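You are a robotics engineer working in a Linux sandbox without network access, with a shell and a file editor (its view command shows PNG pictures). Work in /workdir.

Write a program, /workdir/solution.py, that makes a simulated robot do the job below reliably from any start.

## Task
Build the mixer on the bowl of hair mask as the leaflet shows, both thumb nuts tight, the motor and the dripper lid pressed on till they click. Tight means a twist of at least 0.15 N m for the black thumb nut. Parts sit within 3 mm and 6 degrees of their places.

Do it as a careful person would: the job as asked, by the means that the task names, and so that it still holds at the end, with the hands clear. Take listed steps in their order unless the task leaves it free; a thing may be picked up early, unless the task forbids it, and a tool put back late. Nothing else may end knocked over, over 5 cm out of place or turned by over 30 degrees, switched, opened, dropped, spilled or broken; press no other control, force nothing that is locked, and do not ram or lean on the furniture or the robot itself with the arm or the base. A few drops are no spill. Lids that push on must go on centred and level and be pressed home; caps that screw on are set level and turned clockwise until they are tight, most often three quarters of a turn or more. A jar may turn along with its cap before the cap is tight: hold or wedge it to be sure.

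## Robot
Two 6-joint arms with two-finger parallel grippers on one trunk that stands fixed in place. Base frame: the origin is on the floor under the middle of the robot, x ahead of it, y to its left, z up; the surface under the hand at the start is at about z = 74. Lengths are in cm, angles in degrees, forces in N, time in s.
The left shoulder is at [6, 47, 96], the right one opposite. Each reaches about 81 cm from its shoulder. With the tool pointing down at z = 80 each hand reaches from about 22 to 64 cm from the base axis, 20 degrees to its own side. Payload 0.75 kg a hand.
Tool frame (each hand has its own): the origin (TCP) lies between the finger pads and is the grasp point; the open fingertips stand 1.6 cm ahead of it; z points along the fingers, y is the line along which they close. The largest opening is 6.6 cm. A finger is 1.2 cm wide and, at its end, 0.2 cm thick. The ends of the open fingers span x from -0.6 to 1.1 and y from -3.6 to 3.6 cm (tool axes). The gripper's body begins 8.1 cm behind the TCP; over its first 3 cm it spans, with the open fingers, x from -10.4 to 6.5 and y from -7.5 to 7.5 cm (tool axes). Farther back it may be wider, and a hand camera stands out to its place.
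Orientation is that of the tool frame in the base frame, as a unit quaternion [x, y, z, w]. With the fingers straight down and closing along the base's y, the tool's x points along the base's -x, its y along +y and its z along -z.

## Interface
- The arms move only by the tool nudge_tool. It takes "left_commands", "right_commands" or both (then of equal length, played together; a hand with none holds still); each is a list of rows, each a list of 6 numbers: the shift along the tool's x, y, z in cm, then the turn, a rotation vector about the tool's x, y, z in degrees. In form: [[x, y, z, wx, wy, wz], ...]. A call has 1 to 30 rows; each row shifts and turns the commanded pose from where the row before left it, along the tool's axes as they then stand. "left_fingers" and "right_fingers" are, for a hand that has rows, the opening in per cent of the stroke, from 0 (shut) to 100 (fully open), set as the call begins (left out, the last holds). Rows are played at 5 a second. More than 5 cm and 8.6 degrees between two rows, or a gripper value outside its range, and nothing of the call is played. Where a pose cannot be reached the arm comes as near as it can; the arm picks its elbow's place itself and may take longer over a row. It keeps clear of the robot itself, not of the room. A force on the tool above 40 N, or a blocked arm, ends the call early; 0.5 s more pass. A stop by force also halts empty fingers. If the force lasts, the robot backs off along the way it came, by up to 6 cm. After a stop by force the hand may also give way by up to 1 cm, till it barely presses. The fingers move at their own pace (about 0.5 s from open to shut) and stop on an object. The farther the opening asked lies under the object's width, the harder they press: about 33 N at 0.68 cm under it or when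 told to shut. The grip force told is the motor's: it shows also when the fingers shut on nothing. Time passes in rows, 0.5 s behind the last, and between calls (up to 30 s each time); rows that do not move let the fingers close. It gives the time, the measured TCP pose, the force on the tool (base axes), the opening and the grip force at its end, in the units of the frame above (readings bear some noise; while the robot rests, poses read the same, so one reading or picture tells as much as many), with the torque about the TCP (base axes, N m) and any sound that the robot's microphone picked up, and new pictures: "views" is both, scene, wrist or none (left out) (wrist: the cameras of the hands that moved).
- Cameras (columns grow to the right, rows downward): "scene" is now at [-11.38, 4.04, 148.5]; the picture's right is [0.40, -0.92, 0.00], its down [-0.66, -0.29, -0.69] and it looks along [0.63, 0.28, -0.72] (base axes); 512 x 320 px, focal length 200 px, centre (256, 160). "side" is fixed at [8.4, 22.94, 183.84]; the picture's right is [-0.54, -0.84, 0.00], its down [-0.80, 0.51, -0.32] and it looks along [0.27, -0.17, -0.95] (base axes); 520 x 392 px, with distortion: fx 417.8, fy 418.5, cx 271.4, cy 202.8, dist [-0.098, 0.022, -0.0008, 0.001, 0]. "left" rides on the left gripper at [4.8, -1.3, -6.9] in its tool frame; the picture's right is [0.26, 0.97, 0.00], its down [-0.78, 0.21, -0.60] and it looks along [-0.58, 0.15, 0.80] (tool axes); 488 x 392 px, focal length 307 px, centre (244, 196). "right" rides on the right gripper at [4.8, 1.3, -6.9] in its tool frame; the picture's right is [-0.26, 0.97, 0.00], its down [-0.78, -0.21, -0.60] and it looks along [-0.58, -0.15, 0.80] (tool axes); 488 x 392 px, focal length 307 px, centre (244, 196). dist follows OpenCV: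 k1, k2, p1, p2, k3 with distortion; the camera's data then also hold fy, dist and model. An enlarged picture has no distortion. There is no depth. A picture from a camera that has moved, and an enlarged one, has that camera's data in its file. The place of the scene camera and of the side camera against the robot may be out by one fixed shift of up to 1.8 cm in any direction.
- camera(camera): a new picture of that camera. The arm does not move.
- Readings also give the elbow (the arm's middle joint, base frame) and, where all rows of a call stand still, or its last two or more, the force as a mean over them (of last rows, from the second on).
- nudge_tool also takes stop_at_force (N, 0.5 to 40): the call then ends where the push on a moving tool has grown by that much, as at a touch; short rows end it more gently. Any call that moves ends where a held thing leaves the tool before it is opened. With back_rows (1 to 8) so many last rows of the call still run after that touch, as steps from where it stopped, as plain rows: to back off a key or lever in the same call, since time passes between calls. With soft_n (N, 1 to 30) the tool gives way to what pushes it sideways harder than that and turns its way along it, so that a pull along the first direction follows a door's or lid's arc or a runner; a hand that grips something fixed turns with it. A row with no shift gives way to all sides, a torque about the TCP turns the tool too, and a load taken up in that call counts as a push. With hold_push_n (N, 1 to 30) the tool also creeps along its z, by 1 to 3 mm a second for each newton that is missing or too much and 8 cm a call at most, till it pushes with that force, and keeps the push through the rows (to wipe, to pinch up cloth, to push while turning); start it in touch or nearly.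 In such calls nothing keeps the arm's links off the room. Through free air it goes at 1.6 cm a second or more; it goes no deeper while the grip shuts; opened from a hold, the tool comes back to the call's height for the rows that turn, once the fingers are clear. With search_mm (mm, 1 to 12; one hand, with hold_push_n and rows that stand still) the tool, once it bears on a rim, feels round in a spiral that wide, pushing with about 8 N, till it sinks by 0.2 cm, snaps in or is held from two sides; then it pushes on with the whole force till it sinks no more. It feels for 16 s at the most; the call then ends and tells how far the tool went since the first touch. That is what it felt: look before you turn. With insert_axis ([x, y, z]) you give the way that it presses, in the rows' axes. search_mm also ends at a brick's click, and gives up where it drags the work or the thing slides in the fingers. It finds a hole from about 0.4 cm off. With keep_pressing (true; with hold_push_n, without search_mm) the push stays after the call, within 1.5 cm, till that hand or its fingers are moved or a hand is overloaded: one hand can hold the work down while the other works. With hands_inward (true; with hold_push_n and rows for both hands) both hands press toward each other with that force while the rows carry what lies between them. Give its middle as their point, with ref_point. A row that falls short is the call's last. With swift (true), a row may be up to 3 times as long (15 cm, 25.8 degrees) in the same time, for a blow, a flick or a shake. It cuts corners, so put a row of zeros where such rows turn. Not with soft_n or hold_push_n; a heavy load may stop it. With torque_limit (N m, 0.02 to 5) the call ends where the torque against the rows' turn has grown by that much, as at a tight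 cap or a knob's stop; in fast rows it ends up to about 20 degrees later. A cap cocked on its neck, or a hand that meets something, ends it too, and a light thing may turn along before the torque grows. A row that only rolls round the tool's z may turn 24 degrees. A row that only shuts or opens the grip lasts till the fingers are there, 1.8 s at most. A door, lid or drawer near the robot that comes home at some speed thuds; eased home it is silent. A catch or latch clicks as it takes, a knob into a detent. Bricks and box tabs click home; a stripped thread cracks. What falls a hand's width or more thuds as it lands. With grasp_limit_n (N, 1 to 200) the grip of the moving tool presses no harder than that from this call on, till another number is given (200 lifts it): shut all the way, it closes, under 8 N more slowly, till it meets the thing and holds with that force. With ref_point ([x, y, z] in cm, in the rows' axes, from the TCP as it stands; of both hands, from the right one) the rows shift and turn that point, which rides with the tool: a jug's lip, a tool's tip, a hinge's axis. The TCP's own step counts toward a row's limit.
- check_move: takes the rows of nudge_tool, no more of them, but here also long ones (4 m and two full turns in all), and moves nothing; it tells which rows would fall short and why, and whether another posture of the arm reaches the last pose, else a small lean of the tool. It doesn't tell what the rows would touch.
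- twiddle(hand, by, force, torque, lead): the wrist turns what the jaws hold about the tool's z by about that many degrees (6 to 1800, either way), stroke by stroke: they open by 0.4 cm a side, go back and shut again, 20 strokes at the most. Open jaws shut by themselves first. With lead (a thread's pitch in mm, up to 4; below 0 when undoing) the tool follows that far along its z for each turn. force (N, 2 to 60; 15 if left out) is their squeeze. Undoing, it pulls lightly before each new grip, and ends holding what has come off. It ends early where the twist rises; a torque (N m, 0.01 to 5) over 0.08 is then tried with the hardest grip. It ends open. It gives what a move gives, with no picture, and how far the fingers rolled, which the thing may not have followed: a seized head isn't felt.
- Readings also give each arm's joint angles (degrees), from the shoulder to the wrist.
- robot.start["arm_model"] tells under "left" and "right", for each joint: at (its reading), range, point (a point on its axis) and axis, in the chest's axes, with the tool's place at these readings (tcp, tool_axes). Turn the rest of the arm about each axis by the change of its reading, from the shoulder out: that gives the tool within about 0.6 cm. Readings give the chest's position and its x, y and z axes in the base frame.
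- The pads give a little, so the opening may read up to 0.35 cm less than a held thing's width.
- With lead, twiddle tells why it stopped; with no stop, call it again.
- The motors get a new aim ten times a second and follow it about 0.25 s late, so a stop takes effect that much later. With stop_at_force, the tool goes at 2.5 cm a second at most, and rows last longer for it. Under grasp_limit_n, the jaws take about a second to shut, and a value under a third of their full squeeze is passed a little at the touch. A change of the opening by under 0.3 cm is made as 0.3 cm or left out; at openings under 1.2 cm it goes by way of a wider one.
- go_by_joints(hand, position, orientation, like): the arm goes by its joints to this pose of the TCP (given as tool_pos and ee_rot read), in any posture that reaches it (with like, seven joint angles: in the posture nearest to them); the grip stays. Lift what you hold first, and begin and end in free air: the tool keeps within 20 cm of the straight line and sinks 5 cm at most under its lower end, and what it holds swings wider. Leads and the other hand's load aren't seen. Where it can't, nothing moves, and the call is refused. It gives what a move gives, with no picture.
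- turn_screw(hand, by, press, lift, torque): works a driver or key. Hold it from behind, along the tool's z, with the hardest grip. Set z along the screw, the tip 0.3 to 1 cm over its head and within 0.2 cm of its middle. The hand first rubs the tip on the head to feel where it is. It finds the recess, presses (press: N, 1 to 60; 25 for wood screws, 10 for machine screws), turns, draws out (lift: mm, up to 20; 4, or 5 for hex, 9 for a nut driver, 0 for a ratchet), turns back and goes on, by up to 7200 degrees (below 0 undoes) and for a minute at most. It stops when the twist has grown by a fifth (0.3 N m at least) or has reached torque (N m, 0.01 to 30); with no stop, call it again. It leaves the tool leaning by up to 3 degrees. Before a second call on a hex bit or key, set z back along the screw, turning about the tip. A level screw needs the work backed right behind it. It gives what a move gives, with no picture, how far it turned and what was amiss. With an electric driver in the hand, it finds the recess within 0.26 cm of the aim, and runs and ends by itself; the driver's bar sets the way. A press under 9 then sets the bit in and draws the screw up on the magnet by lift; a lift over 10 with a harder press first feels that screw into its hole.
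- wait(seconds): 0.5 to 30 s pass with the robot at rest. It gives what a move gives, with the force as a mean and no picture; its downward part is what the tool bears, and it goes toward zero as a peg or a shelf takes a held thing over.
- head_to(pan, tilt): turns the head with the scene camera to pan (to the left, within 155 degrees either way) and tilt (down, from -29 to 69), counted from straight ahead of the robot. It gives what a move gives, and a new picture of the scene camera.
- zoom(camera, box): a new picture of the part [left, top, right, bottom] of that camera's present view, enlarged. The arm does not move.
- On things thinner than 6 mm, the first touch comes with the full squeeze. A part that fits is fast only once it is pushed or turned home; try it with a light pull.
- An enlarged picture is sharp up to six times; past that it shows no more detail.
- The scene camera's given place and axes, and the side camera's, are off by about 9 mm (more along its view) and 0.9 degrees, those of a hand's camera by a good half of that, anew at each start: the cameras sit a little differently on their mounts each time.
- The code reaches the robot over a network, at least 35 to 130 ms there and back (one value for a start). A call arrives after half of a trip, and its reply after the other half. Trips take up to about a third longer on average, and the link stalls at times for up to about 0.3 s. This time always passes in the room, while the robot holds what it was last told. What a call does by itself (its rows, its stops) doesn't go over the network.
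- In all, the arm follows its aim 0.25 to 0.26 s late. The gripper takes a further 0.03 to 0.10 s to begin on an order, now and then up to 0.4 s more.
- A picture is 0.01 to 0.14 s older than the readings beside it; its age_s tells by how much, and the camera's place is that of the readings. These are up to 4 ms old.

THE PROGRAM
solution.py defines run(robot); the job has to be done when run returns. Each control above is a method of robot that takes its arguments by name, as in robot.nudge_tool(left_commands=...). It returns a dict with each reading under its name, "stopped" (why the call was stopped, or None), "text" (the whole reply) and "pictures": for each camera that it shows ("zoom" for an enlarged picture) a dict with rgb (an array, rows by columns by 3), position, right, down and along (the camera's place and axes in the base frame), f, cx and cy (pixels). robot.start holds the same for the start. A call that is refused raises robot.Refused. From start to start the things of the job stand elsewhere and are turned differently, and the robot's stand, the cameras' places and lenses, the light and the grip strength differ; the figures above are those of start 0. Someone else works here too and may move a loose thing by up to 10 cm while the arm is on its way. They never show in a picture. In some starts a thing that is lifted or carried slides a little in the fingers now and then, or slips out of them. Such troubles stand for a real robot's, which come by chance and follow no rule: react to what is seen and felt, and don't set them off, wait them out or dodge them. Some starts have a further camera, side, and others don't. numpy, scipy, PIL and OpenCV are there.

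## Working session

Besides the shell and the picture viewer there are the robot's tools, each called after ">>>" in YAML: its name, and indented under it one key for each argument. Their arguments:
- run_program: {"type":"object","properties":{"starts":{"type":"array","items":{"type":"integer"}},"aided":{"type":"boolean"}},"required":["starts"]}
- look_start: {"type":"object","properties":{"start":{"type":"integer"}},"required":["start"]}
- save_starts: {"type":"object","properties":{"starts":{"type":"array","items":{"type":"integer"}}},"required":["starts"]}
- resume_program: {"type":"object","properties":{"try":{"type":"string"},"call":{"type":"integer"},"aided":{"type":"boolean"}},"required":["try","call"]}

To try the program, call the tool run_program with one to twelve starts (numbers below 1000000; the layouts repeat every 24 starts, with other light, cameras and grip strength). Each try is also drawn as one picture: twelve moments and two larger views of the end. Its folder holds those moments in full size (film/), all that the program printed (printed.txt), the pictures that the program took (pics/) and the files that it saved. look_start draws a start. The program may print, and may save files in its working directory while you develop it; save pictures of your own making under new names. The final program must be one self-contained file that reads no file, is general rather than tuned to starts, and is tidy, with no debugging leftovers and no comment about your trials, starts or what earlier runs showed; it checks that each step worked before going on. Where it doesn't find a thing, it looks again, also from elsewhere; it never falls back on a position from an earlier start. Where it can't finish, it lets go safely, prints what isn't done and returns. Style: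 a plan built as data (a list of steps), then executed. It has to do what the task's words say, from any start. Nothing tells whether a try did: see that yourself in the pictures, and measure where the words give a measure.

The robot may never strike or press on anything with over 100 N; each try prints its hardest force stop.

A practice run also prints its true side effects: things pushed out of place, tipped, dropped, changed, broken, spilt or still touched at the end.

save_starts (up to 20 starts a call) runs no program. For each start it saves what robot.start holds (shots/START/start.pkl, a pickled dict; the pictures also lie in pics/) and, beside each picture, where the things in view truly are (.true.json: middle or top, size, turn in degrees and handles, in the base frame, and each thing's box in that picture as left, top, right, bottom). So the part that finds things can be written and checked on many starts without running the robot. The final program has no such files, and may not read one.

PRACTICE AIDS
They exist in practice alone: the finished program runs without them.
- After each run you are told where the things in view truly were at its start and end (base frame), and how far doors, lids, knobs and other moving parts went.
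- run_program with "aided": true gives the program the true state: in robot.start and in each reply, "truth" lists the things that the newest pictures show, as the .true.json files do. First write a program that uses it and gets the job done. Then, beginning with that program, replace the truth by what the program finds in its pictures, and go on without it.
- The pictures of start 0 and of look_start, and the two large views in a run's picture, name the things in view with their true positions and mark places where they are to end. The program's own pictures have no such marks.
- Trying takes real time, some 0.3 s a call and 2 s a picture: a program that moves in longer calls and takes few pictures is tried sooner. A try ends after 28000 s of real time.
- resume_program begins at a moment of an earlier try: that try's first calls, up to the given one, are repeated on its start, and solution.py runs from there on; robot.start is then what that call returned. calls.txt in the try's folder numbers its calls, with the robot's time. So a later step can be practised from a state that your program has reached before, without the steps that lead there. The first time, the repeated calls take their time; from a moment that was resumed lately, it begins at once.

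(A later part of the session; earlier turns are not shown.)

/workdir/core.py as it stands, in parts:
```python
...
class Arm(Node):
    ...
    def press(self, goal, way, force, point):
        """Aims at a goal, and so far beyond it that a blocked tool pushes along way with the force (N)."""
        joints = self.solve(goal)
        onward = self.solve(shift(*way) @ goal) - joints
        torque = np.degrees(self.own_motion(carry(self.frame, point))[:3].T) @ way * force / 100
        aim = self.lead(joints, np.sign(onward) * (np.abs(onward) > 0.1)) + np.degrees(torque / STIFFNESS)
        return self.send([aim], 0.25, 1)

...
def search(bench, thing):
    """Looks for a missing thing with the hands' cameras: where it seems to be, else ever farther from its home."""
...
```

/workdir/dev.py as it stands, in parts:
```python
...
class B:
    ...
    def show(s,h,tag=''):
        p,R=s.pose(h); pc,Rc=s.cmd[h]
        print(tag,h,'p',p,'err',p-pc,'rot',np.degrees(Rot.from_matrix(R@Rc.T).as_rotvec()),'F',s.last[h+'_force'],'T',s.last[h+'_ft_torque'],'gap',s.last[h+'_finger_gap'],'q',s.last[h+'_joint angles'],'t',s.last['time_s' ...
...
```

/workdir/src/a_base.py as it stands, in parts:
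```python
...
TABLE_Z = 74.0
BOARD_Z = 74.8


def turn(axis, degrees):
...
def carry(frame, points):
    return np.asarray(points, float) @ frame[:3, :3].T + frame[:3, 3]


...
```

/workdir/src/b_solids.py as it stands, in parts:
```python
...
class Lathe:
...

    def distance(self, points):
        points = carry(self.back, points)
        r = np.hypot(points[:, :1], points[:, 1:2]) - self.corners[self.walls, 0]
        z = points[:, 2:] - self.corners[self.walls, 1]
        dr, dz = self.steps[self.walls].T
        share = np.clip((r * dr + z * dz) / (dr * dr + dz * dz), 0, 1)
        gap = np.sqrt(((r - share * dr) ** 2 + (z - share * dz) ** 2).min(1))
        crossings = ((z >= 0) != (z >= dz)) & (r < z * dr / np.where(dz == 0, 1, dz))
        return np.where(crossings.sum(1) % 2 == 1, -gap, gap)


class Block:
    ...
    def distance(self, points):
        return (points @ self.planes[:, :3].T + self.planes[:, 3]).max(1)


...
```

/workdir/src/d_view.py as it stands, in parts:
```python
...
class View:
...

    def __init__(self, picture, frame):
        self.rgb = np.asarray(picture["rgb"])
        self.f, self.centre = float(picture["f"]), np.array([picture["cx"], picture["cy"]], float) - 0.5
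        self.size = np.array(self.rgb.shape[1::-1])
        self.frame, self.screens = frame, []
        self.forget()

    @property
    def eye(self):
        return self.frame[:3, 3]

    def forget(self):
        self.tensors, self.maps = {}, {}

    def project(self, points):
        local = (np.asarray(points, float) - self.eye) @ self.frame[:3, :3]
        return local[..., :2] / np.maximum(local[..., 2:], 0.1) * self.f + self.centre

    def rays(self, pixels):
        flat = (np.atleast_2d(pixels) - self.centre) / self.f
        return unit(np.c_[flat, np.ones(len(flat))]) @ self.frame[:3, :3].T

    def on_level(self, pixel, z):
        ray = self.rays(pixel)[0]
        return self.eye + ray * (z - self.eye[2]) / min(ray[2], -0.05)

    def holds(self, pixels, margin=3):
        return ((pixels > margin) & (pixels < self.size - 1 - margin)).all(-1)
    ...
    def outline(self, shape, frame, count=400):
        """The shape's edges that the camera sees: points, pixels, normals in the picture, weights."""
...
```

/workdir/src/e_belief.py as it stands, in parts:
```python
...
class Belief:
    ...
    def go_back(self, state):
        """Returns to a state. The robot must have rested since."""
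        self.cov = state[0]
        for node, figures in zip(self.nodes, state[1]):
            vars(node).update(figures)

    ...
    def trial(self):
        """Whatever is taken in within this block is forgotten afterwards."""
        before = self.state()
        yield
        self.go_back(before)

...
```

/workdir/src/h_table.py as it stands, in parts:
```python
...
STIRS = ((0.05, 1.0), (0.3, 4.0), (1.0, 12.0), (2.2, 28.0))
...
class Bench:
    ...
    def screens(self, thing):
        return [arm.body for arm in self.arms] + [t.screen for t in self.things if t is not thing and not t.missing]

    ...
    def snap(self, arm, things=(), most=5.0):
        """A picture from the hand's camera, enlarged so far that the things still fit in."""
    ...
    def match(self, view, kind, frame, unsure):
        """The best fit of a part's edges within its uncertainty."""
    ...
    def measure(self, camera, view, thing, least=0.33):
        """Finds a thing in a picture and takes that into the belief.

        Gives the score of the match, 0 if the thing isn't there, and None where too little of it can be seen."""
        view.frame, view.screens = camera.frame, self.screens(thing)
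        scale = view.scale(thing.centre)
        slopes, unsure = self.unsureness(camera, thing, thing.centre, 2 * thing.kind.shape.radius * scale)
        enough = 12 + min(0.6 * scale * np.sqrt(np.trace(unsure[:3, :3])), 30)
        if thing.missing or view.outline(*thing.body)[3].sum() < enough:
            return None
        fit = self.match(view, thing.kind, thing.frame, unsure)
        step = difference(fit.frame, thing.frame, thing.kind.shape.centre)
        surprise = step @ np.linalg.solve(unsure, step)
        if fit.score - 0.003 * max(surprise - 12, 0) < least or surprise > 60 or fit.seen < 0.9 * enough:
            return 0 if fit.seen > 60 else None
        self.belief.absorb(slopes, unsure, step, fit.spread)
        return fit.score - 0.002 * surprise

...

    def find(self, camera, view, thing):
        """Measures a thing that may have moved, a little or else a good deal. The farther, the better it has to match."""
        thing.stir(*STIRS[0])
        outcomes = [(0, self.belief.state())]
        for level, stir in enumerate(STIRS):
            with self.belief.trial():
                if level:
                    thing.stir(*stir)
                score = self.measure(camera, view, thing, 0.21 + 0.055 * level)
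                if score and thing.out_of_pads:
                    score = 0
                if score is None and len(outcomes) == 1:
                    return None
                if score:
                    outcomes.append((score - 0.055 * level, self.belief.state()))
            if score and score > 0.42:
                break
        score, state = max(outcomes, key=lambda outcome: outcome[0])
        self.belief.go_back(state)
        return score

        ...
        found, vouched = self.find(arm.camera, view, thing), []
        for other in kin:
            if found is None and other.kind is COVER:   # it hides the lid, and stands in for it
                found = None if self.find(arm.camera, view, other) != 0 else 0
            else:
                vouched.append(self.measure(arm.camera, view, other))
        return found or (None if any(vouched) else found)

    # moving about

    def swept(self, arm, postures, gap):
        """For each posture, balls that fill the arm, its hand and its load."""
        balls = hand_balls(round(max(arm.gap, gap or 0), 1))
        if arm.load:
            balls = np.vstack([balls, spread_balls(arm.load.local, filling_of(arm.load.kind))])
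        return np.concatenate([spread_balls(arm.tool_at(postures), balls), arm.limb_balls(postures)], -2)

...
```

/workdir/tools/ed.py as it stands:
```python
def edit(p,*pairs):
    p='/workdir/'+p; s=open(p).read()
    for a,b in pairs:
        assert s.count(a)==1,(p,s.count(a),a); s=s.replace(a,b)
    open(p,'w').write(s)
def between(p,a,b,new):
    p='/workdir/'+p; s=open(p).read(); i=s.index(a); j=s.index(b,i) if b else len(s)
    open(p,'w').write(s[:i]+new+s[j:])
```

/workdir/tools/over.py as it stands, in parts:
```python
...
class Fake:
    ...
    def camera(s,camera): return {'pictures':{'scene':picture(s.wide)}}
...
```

```bash
cd /workdir && cat > /tmp/nuts.py <<'E'
import re,glob,sys
rows=[]
for f in sorted(glob.glob('/workdir/runs/05[3458]_start*/log.txt')):
    L=open(f).read().split('\n')
    for i,l in enumerate(L):
        if 'sink to 0.62' in l and any('FIT' in x and 'thumb nut' in x for x in L[max(0,i-40):i]):
            fit=[x for x in L[max(0,i-40):i] if 'FIT' in x][-1]
            h=float(re.search(r'at ([-\d.]+)',l).group(1)); F=re.search(r'F (\[.*?\])',l).group(1); off=re.search(r'off \[(.*?)\]',l).group(1).split()[:2]
            out=''; offs=[]; press=''
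            for x in L[i+1:i+80]:
                if 'nut off' in x and not press: offs.append(re.search(r'\[(.*?)\]',x).group(1).split())
                if 'press 7' in x and not press: press=x.split('F ')[1].replace(' at ',' ').split(']'); press='Fz %5s dz %5s dxy %.2f'%(press[0].split(',')[-1],press[1].strip(' [').split()[2],sum(float(v)**2 for v in press[1].strip(' [').split()[:2])**.5)
                if 'SEAT' in x: out=x.split('nut')[1]; break
                if 'MISHAP' in x: out=x.split(':')[1][14:36]; break
            print(f.split('/')[3][2:].replace('_start','/'),fit.split()[2][0],'h %.2f'%h,'off %.2f'%sum(float(v)**2 for v in off)**.5,F.replace(' ',''),'|',' '.join(offs[0][:2]) if offs else '','|',press,'|',out)
E
python3 /tmp/nuts.py | sort -k4 -n | cut -c1-130
```

```text
3/76 l h 0.57 off 0.14 [-1.8,1.5,3.0] | 0.01 0.65 | Fz   9.0 dz -0.21 dxy 0.09 |  [0.04 0.56 1.69]
3/78 l h 0.61 off 0.06 [2.3,-0.9,5.0] | 0.12 0.56 | Fz  10.7 dz -0.18 dxy 0.09 |  [0.03 0.55 0.71]
4/103 l h 0.61 off 0.02 [7.3,-7.2,9.5] | 0.06 0.65 | Fz   8.8 dz -0.08 dxy 0.01 |  [0.39 0.8  1.06]
4/97 l h 0.62 off 0.15 [-3.4,2.5,4.5] | 0.07 0.62 | Fz  15.5 dz -0.11 dxy 0.15 |  [0.03 0.56 0.51]
5/110 l h 0.62 off 0.05 [1.7,-2.6,5.7] | 0.06 0.64 | Fz   7.2 dz  -0.1 dxy 0.09 |  [0.04 0.55 0.32]
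8/120 l h 0.62 off 0.16 [-1.6,1.4,5.4] | 0.02 0.61 | Fz   8.7 dz -0.12 dxy 0.13 |  [0.04 0.59 0.83]
3/86 l h 0.63 off 0.03 [2.8,-1.5,8.0] | 0.09 0.63 | Fz  14.1 dz -0.09 dxy 0.11 |  [0.04 0.53 0.2 ]
4/109 l h 0.64 off 0.10 [1.3,-1.1,5.8] | 0.07 0.58 | Fz  10.8 dz  -0.1 dxy 0.06 |  [0.06 0.5  0.23]
5/98 l h 0.64 off 0.07 [-8.7,8.2,2.9] | 0.06 0.64 | Fz  12.9 dz -0.12 dxy 0.07 |  [0.26 0.39 0.91]
8/121 l h 0.64 off 0.07 [-3.5,2.3,3.2] | 0.22 0.64 | Fz   8.6 dz -0.09 dxy 0.13 |  [0.04 0.58 0.78]
3/49 l h 0.65 off 0.06 [0.0,0.3,9.1] | 0.22 0.6 | Fz  14.7 dz -0.12 dxy 0.10 |  [0.08 0.41 0.06]
8/120 l h 0.65 off 0.76 [7.6,-4.2,2.5] |  |  |  is not where it was t
3/86 l h 0.66 off 0.13 [10.7,-9.1,10.0] | 0.04 0.77 | Fz   8.9 dz  0.03 dxy 0.08 |  [0.02 0.64 1.08]
4/78 l h 0.66 off 0.09 [1.6,-0.7,5.6] | 0.14 0.75 | Fz   9.3 dz -0.03 dxy 0.23 |  [0.1  0.67 1.14]
3/83 l h 0.67 off 0.05 [2.9,-1.5,5.5] | 0.07 0.67 | Fz  10.2 dz -0.04 dxy 0.05 |  [0.   0.62 0.67]
4/96 l h 0.67 off 0.11 [-8.6,7.4,3.7] | 0.04 0.63 | Fz  10.3 dz -0.06 dxy 0.13 |  [0.03 0.58 0.95]
5/101 l h 0.67 off 0.06 [-9.3,7.3,3.9] | 0.03 0.67 | Fz  12.8 dz -0.03 dxy 0.14 |  [0.05 0.6  1.01]
5/109 l h 0.67 off 0.09 [-0.3,-0.2,7.3] | 0.04 0.65 | Fz   9.1 dz -0.07 dxy 0.11 |  [0.05 0.53 0.47]
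5/98 l h 0.67 off 0.09 [0.5,-0.2,4.3] | 0.06 0.67 | Fz  10.1 dz -0.09 dxy 0.10 |  [0.03 0.65 0.87]
5/99 l h 0.67 off 0.11 [3.8,-3.6,3.6] | 0.05 0.7 | Fz  11.0 dz -0.13 dxy 0.15 |  [0.01 0.61 1.07]
8/129 l h 0.67 off 0.04 [2.4,-0.9,6.2] | 0.04 0.64 | Fz  11.8 dz -0.11 dxy 0.12 |  [0.04 0.52 0.08]
8/135 l h 0.67 off 0.09 [-5.0,3.2,4.4] | 0.02 0.66 | Fz  15.5 dz -0.07 dxy 0.13 |  [0.01 0.63 0.35]
3/49 l h 0.68 off 0.06 [2.4,-2.6,4.7] | 0.03 0.66 | Fz  11.7 dz -0.07 dxy 0.20 |  [0.29 0.54 1.33]
4/97 l h 0.68 off 0.11 [1.6,-2.2,6.5] | 0.05 0.71 | Fz   8.8 dz -0.04 dxy 0.13 |  [0.02 0.59 0.74]
5/105 l h 0.68 off 0.08 [0.5,0.3,5.4] | 0.06 0.75 | Fz  15.4 dz   -0. dxy 0.20 |  [0.08 0.57 0.85]
5/115 l h 0.68 off 0.13 [3.3,-1.4,8.5] | 0.03 0.68 | Fz  13.8 dz -0.07 dxy 0.13 |  [0.03 0.61 0.43]
8/121 l h 0.68 off 0.08 [4.4,-4.0,8.9] | 0.11 0.69 | Fz  14.0 dz -0.03 dxy 0.22 |  [0.07 0.52 0.51]
8/123 l h 0.68 off 0.04 [2.1,-2.9,7.1] | 0.05 0.65 | Fz   9.0 dz -0.06 dxy 0.16 |  [0.07 0.53 1.34]
8/129 l h 0.68 off 0.13 [13.9,-8.3,10.0] | 0.06 0.71 | Fz  15.9 dz -0.06 dxy 0.13 |  [0.03 0.62 0.93]
3/53 l h 0.69 off 0.14 [-1.4,0.7,6.9] | 0.06 0.68 | Fz  10.4 dz -0.06 dxy 0.05 |  [0.04 0.59 0.97]
4/104 l h 0.69 off 0.06 [-1.8,2.1,6.0] | 0.07 0.64 | Fz  14.8 dz -0.11 dxy 0.09 |  [0.02 0.53 0.52]
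4/96 l h 0.69 off 0.07 [-1.6,0.5,5.5] | 0.03 0.66 | Fz  10.4 dz -0.08 dxy 0.16 |  [0.03 0.57 0.38]
4/98 l h 0.69 off 0.19 [-8.7,6.4,4.3] | 0.09 0.64 | Fz  14.8 dz -0.15 dxy 0.04 |  [0.32 0.32 0.48]
5/100 l h 0.69 off 0.02 [-2.5,2.5,2.9] | 0.1 0.75 | Fz  13.1 dz -0.04 dxy 0.19 |  [0.01 0.64 0.87]
3/53 l h 0.70 off 0.13 [0.1,-0.4,7.3] | 0.16 0.69 | Fz  13.2 dz -0.05 dxy 0.15 |  [0.02 0.63 0.91]
3/78 l h 0.70 off 0.07 [0.1,-1.1,5.9] | 0.02 0.69 | Fz  11.3 dz -0.05 dxy 0.13 |  [0.04 0.58 0.46]
3/87 l h 0.70 off 0.07 [-5.1,4.1,4.1] | 0.02 0.66 | Fz  13.3 dz -0.07 dxy 0.14 |  [0.01 0.6  0.55]
4/109 l h 0.70 off 0.03 [4.1,-4.0,6.9] | 0.1 0.69 | Fz   8.8 dz -0.08 dxy 0.06 |  [0.02 0.58 1.  ]
4/78 l h 0.70 off 0.06 [1.7,-1.0,6.9] | 0.05 0.71 | Fz   9.7 dz  0.01 dxy 0.13 |  [0.04 0.58 0.36]
5/101 l h 0.70 off 0.09 [0.8,0.0,4.2] | 0.07 0.7 | Fz   1.5 dz -0.83 dxy 0.40 |  is not where it was t
5/107 l h 0.70 off 0.05 [8.6,-13.9,11.3] | 0.04 0.71 | Fz  10.5 dz -0.02 dxy 0.04 |  [0.02 0.63 1.1 ]
5/99 l h 0.70 off 0.04 [-2.0,3.2,5.2] | 0.01 0.67 | Fz  12.6 dz -0.05 dxy 0.12 |  [0.04 0.55 1.19]
8/135 l h 0.70 off 0.12 [-1.1,0.1,1.9] | 0.05 0.79 | Fz  10.9 dz  0.06 dxy 0.11 |  [0.05 0.67 1.15]
8/136 l h 0.70 off 0.14 [-0.6,0.9,5.0] | 0.01 0.64 | Fz   9.3 dz -0.09 dxy 0.16 |  [0.03 0.56 0.76]
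8/120 l h 0.71 off 0.07 [4.2,-0.2,8.8] | 0.62 0.71 |  |  has missed its place
3/40 l h 0.72 off 0.06 [1.1,-0.3,5.1] | 0.13 0.7 | Fz  12.9 dz -0.07 dxy 0.03 |  [0.01 0.58 0.93]
3/76 l h 0.72 off 0.09 [3.2,-1.4,5.2] | 0.03 0.71 | Fz   8.3 dz -0.05 dxy 0.11 |  [0.04 0.64 0.76]
3/81 l h 0.72 off 0.10 [5.2,-4.9,9.6] | 0.06 0.71 | Fz   9.1 dz -0.02 dxy 0.07 |  [0.03 0.58 0.67]
4/103 l h 0.72 off 0.04 [2.4,-2.2,5.8] | 0.12 0.72 | Fz   8.8 dz -0.03 dxy 0.09 |  [0.03 0.63 1.13]
4/113 l h 0.72 off 0.22 [1.1,0.7,10.2] | 0.11 0.67 | Fz  13.1 dz -0.06 dxy 0.12 |  [0.04 0.58 0.56]
5/106 l h 0.72 off 0.07 [14.2,-9.7,-0.7] | 0.07 0.72 | Fz  11.4 dz -0.04 dxy 0.14 |  [0.04 0.57 0.42]
5/115 l h 0.72 off 0.11 [4.7,-4.1,8.0] | 0.04 0.7 | Fz  14.1 dz -0.02 dxy 0.16 |  [0.04 0.6  0.45]
8/102 l h 0.72 off 0.05 [-0.8,0.0,6.7] | 0.07 0.7 | Fz  11.8 dz -0.03 dxy 0.10 |  [0.04 0.58 0.88]
8/127 l h 0.72 off 0.04 [-6.8,4.7,3.1] | 0.1 0.68 | Fz  12.1 dz -0.08 dxy 0.10 |  [0.05 0.54 0.74]
8/127 l h 0.72 off 0.08 [2.9,-3.0,5.5] | 0.03 0.7 | Fz  10.5 dz -0.03 dxy 0.20 |  [0.05 0.61 1.31]
3/40 l h 0.73 off 0.12 [-0.8,-0.1,8.2] | 0.09 0.74 | Fz  13.6 dz  0.02 dxy 0.05 |  [0.04 0.59 0.34]
3/83 l h 0.73 off 0.11 [-2.4,1.6,4.9] | 0.11 0.7 | Fz   7.7 dz -0.05 dxy 0.04 |  [0.04 0.65 1.51]
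4/114 l h 0.73 off 0.15 [2.0,-1.3,4.8] | 0.06 0.69 | Fz   9.4 dz -0.01 dxy 0.14 |  [0.04 0.61 1.23]
4/98 l h 0.73 off 0.09 [1.0,-2.0,4.4] | 0.1 0.74 | Fz   7.8 dz -0.07 dxy 0.11 |  [0.03 0.6  0.66]
5/109 l h 0.73 off 0.10 [-7.2,4.9,4.0] | 0.04 0.66 | Fz   9.8 dz -0.01 dxy 0.07 |  [0.04 0.61 1.14]
8/101 l h 0.73 off 0.05 [0.6,-0.3,5.9] | 0.47 0.7 |  |  has missed its place
8/107 l h 0.73 off 0.08 [1.0,-1.5,7.2] | 0.05 0.7 | Fz  13.8 dz    0. dxy 0.13 |  [0.05 0.66 0.52]
3/49 l h 0.74 off 0.08 [2.7,-2.8,4.4] | 0.28 0.63 |  |  has missed its place
3/82 l h 0.74 off 0.04 [15.8,-9.8,10.0] | 0.06 0.71 | Fz  11.3 dz  0.02 dxy 0.05 |  [0.05 0.57 0.69]
4/114 l h 0.74 off 0.12 [5.6,-2.9,9.0] | 0.06 0.68 | Fz  12.3 dz   -0. dxy 0.17 |  [0.06 0.66 1.01]
3/40 l h 0.75 off 0.09 [2.2,-0.8,5.9] | 0.28 0.7 |  |  has missed its place
3/56 l h 0.75 off 0.05 [22.7,-11.6,-0.1] | 0.14 0.78 | Fz  10.0 dz -0.16 dxy 0.19 |  [0.23 0.47 0.42]
5/101 l h 0.75 off 0.11 [0.8,-0.8,6.1] | 0.48 0.8 |  |  has missed its place
5/107 l h 0.75 off 0.03 [-1.1,2.6,4.7] | 0.08 0.7 | Fz  11.4 dz -0.01 dxy 0.15 |  [0.05 0.59 0.24]
8/101 l h 0.75 off 0.13 [1.8,-0.6,6.7] | 0.08 0.74 | Fz  14.4 dz  0.02 dxy 0.19 |  [0.02 0.65 0.71]
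8/102 l h 0.75 off 0.05 [1.2,-0.1,7.3] | 0.08 0.71 | Fz  12.9 dz -0.03 dxy 0.09 |  [0.01 0.59 0.62]
3/82 l h 0.76 off 0.04 [1.9,-1.9,5.8] | 0.03 0.67 | Fz   9.5 dz -0.13 dxy 0.23 |  [0.02 0.56 0.43]
5/110 l h 0.76 off 0.07 [3.9,-3.5,8.8] | 0.03 0.76 | Fz   9.9 dz  0.04 dxy 0.07 |  [0.02 0.67 0.79]
8/123 l h 0.76 off 0.04 [15.4,-18.9,1.5] | 0.02 0.76 | Fz   9.2 dz -0.06 dxy 0.09 |  [0.01 0.62 1.23]
8/128 l h 0.76 off 0.08 [2.4,-1.1,5.2] | 0.03 0.73 | Fz  16.3 dz -0.12 dxy 0.14 |  [0.01 0.49 0.25]
4/104 l h 0.77 off 0.14 [27.8,-14.0,-0.1] | 0.23 0.79 | Fz  14.8 dz  0.04 dxy 0.11 |  [0.09 0.77 0.5 ]
4/115 l h 0.77 off 0.06 [5.0,-2.7,7.1] | 0.08 0.68 | Fz  10.9 dz -0.05 dxy 0.14 |  [0.09 0.54 0.28]
8/136 l h 0.77 off 0.24 [1.5,-2.3,10.8] | 0.3 0.87 |  |  has missed its place
3/56 l h 0.78 off 0.11 [-1.4,1.1,3.6] | 0.14 0.76 | Fz   9.2 dz -0.15 dxy 0.14 |  [0.08 0.48 0.5 ]
8/107 l h 0.78 off 0.07 [14.8,-21.5,0.5] | 0.07 0.72 | Fz  10.1 dz    0. dxy 0.04 |  [0.04 0.66 1.3 ]
8/101 l h 0.79 off 0.05 [-1.8,1.2,7.7] | 0.08 0.76 | Fz   9.3 dz -0.05 dxy 0.08 |  [0.02 0.65 0.58]
8/101 l h 0.80 off 0.01 [-6.7,2.9,7.1] | 0.28 0.8 |  |  has missed its place
8/122 l h 0.81 off 0.13 [12.9,-15.5,-1.0] | 0.14 0.76 | Fz   8.5 dz -0.08 dxy 0.14 |  [0.03 0.56 0.58]
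3/81 l h 0.82 off 0.13 [21.9,-13.8,0.0] | 0.06 0.82 | Fz  11.0 dz -0.05 dxy 0.12 |  [0.03 0.6  0.96]
3/84 l h 0.82 off 0.07 [2.2,-0.6,8.0] | 0.14 0.78 | Fz  13.8 dz -0.09 dxy 0.24 |  [0.05 0.55 0.63]
5/106 l h 0.82 off 0.07 [-0.4,-1.0,8.7] | 0.19 0.8 | Fz  13.8 dz  -0.2 dxy 0.10 |  [0.02 0.52 1.09]
5/106 l h 0.83 off 0.16 [3.8,-2.1,9.4] | 0.28 0.81 |  |  has missed its place
8/136 l h 0.84 off 0.18 [4.4,-2.9,9.9] | 0.25 0.88 |  |  has missed its place
3/84 l h 0.85 off 0.13 [15.5,-8.1,12.3] | 0.31 0.86 |  |  has missed its place
8/128 l h 0.85 off 0.13 [21.2,-11.0,1.0] | 0.37 0.9 |  |  has missed its place
3/87 l h 0.86 off 0.04 [19.7,-10.1,1.9] | 0.2 0.86 | Fz  15.6 dz -0.08 dxy 0.09 |  [0.   0.58 0.92]
8/136 l h 0.86 off 0.04 [-5.3,2.7,7.3] | 0.22 0.89 | Fz  14.2 dz  0.16 dxy 0.04 |  is not where it was t
3/82 l h 0.87 off 0.11 [-3.5,1.3,8.1] | 0.27 0.84 |  |  has missed its place
4/113 l h 0.87 off 0.10 [3.6,-2.6,12.8] | 0.18 0.8 | Fz  14.6 dz  0.06 dxy 0.20 |  [0.06 0.57 0.46]
8/127 l h 0.87 off 0.00 [14.6,-8.4,0.5] | 0.29 0.84 |  |  has missed its place
3/49 l h 0.88 off 0.13 [0.4,0.3,10.0] | 0.33 0.72 |  |  has missed its place
8/122 l h 0.88 off 0.04 [-2.8,1.6,6.6] | 0.16 0.7 | Fz   8.3 dz -0.04 dxy 0.10 |  [0.06 0.6  0.55]
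5/105 l h 0.89 off 0.09 [26.2,-15.1,1.8] | 0.07 0.93 | Fz   8.0 dz -0.13 dxy 0.15 |  [0.05 0.59 1.23]
3/49 l h 0.90 off 0.24 [-1.6,0.4,10.2] | 0.39 0.82 |  |  has missed its place
8/129 l h 0.90 off 0.13 [21.6,-13.5,1.9] | 0.27 0.93 |  |  has missed its place
4/115 l h 0.92 off 0.12 [17.0,-14.1,0.9] | 0.04 0.91 | Fz   9.6 dz -0.05 dxy 0.06 |  [0.03 0.6  0.36]
8/128 l h 0.93 off 0.08 [10.9,-4.8,10.3] | 0.23 0.91 | Fz   1.9 dz  0.09 dxy 0.08 |  [0.02 0.63 1.14]
3/84 l h 0.95 off 0.09 [25.3,-13.8,1.7] | 0.09 0.87 | Fz  16.1 dz   0.1 dxy 0.21 |  [0.06 0.67 1.46]
5/100 l h 1.03 off 0.09 [17.8,-15.3,1.5] | 0.2 0.96 | Fz  10.0 dz  0.04 dxy 0.02 |  [0.01 0.59 1.22]
3/84 l h 1.06 off 0.12 [-11.9,5.7,5.0] |  |  |  has missed its place
```

```bash
cd /workdir && python3 - <<'E'
import sys; sys.path.insert(0,'tools')
from ed import *
edit('src/a_base.py',("BOARD_Z = 74.8\n","BOARD_Z = 74.8\nALOFT = 81.0   # a loose part that lies higher than this lies on the mixer\n"))
edit('src/e_belief.py',("""    @property
    def centre(self):
        return carry(self.frame, self.kind.shape.centre)
""","""    @property
    def centre(self):
        return carry(self.frame, self.kind.shape.centre)

    @property
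    def bottom(self):
        return self.kind.shape.bottom(self.frame)

    @property
    def foot(self):
        \"\"\"The point under its middle on the level that bears it.\"\"\"
        return np.r_[self.centre[:2], self.bottom if self.bottom > ALOFT else BOARD_Z]
"""))
edit('src/b_solids.py',("""    def distance(self, points):
        return np.min([solid.distance(points) for solid in self.solids], axis=0)
""","""    def distance(self, points):
        return np.min([solid.distance(points) for solid in self.solids], axis=0)

    def bottom(self, frame):
        return carry(frame, self.hull)[:, 2].min()
"""))
between('src/h_table.py','    def find(self, camera','    # moving about','''    def shown(self, camera, view, thing):
        """How much of a thing's edges a picture should show."""
        view.frame, view.screens = camera.frame, self.screens(thing)
        return view.outline(*thing.body)[3].sum()

    def find(self, camera, view, *parts):
        """Measures a thing that may have moved, a little or else a good deal. The farther, the better it has to match.

        A part that rides on it may be named too, and is then judged along with it."""
        parts[-1].stir(*STIRS[0])
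        outcomes, shown = [(0, self.belief.state())], {part: self.shown(camera, view, part) for part in parts}
        for level, stir in enumerate(STIRS):
            with self.belief.trial():
                if level:
                    parts[-1].stir(*stir)
                scores = [(self.measure(camera, view, part, 0.21 + 0.055 * level), shown[part] + 1)
                          for part in sorted(parts, key=shown.get, reverse=True)]
                scores = np.array([pair for pair in scores if pair[0] is not None]).reshape(-1, 2)
                if not len(scores) and len(outcomes) == 1:
                    return None
                score = scores[:, 0] @ scores[:, 1] / max(scores[:, 1].sum(), 1) * (not parts[0].out_of_pads)
                if score:
                    outcomes.append((score - 0.055 * level, self.belief.state()))
            if score > 0.42:
                break
        score, state = max(outcomes, key=lambda outcome: outcome[0])
        self.belief.go_back(state)
        return score

    def look(self, arm, thing, kin=(), most=5.0):
        """Takes a picture of a thing and gives what find gives. Its kin are measured too, and may vouch for it."""
        view = self.snap(arm, [thing], most)
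        cover = [other for other in kin if other.kind is COVER and other.parent is thing]   # it hides most of the lid
        found = self.find(arm.camera, view, thing, *cover)
        vouched = [self.measure(arm.camera, view, other) for other in kin if other not in cover]
        return found or (None if any(vouched) else found)

''')
edit('src/h_table.py',("""        view.frame, view.screens = camera.frame, self.screens(thing)
        scale = view.scale(thing.centre)
""","""        shown, scale = self.shown(camera, view, thing), view.scale(thing.centre)
"""),("        if thing.missing or view.outline(*thing.body)[3].sum() < enough:","        if thing.missing or shown < enough:"))
E
sed -n 1,400p src/e_belief.py | grep -n "def trial" -A8; grep -n "hull)\[:, 2\].min()" src/*.py; grep -n "def outline" -A28 src/d_view.py
```

```text
36:    def trial(self):
37-        """Whatever is taken in within this block is forgotten afterwards."""
38-        before = self.state()
39-        yield
40-        self.go_back(before)
41-
42-    def absorb(self, slopes, before, step, after):
43-        """Takes in that slopes @ state, known to within before, turned out to be step to within after."""
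44-        gain = self.cov @ slopes.T @ np.linalg.inv(before)
src/b_solids.py:207:        return carry(frame, self.hull)[:, 2].min()
src/h_spot.py:20:        frame = shift(*-carry(frame, shape.centre)[:2], -carry(frame, shape.hull)[:, 2].min()) @ frame
src/h_takestock.py:16:        return shift(*ray * (level - carry(frame, kind.shape.hull)[:, 2].min()) / ray[2]) @ frame
src/j_hands.py:112:    bottom = min(carry(frame, shape.hull)[:, 2].min() for shape, frame in (thing.body, arm.body))
src/j_hands.py:127:    planned = carry(tool @ thing.local, kind.shape.hull)[:, 2].min()
src/j_hands.py:129:    arm.glide(shift(z=max(planned - carry(tool @ thing.local, kind.shape.hull)[:, 2].min(), 0)) @ tool, 0.2, free=False)
src/m_job.py:204:        fall = 0.0 if thing.root is bench.bowl else carry(thing.frame, thing.kind.shape.hull)[:, 2].min() - TABLE_Z
71:    def outline(self, shape, frame, count=400):
72-        """The shape's edges that the camera sees: points, pixels, normals in the picture, weights."""
73-        spacing = max(shape.radius * 16 / count, 2.0 / self.scale(carry(frame, shape.centre)))
74-        points, along, weights = shape.edges(carry(inverse(frame), self.eye), spacing)
75-        points, along = carry(frame, points), along @ frame[:3, :3].T
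76-        pixels = self.project(points)
77-        keep = self.holds(pixels)
78-        points, along, weights, pixels = points[keep], along[keep], weights[keep], pixels[keep]
79-        if len(points):
80-            tangent = self.project(points + 0.01 * along) - pixels
81-            weights = weights * np.minimum(np.linalg.norm(tangent, axis=1) / (0.007 * self.scale(points.mean(0))), 1)
82-            normals = unit(tangent)[:, ::-1] * (1, -1)
83-            far = np.linalg.norm(points - self.eye, axis=1)
84-            aside = [self.rays(pixels + side * 0.012 * self.f / far[:, None] * normals) for side in (1, -1)]
85-            own = depth_along([(shape, frame)], self.eye, np.vstack(aside)).reshape(2, -1).max(0)
86-            keep = (own > far - 0.06) & (depth_along(self.screens, self.eye, self.rays(pixels)) > far - 0.1)
87-            return points[keep], pixels[keep], normals[keep], weights[keep]
88-        return points, pixels, pixels, weights
89-
90-    def ridges(self, pixels, normals, reach, blur):
91-        """Edge strength (0 to 1) and place of the edges met along each normal."""
92-        offsets = np.arange(-np.ceil(reach / blur) - 1, np.ceil(reach / blur) + 2) * blur
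93-        spots = (pixels[:, None] + offsets[:, None] * normals[:, None]).astype(np.float32)
94-        xx, xy, yy = np.moveaxis(cv2.remap(self.tensor(blur), spots, None, cv2.INTER_LINEAR), 2, 0)
95-        nx, ny = normals[:, :1], normals[:, 1:]
96-        across = np.maximum(xx * nx * nx + 2 * xy * nx * ny + yy * ny * ny, 0)
97-        slope = np.sqrt(across)
98-        before, here, after = slope[:, :-2], slope[:, 1:-1], slope[:, 2:]
99-        strength = (across / (across + 30) * (across / (xx + yy + 1e-6)) ** 6)[:, 1:-1]
```

```bash
cd /workdir; ls; wc -l src/*.py; diff -rq src src_057; cat solution.py
```

```text
__pycache__
core.py
dev.py
dev_wrapper.py
exp0.py
exp1.py
exp2.py
harness.py
kin0.py
pics
runs
shots
solution.py
src
src_041
src_042
src_046
src_053
src_054
src_055
src_057
start0
tools
v
   135 src/a_base.py
   221 src/b_solids.py
   174 src/c_parts.py
   218 src/d_view.py
   158 src/e_belief.py
   273 src/f_arm.py
   135 src/g_grips.py
   108 src/h_spot.py
   274 src/h_table.py
   243 src/h_takestock.py
   202 src/i_ways.py
   198 src/j_hands.py
   313 src/k_fit.py
   290 src/m_job.py
  2942 total
Files src/a_base.py and src_057/a_base.py differ
Files src/b_solids.py and src_057/b_solids.py differ
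Files src/e_belief.py and src_057/e_belief.py differ
Files src/h_table.py and src_057/h_table.py differ
import sys; sys.path.insert(0,'/workdir')
from harness import *
def run(robot): core.run(Spy(robot))
```

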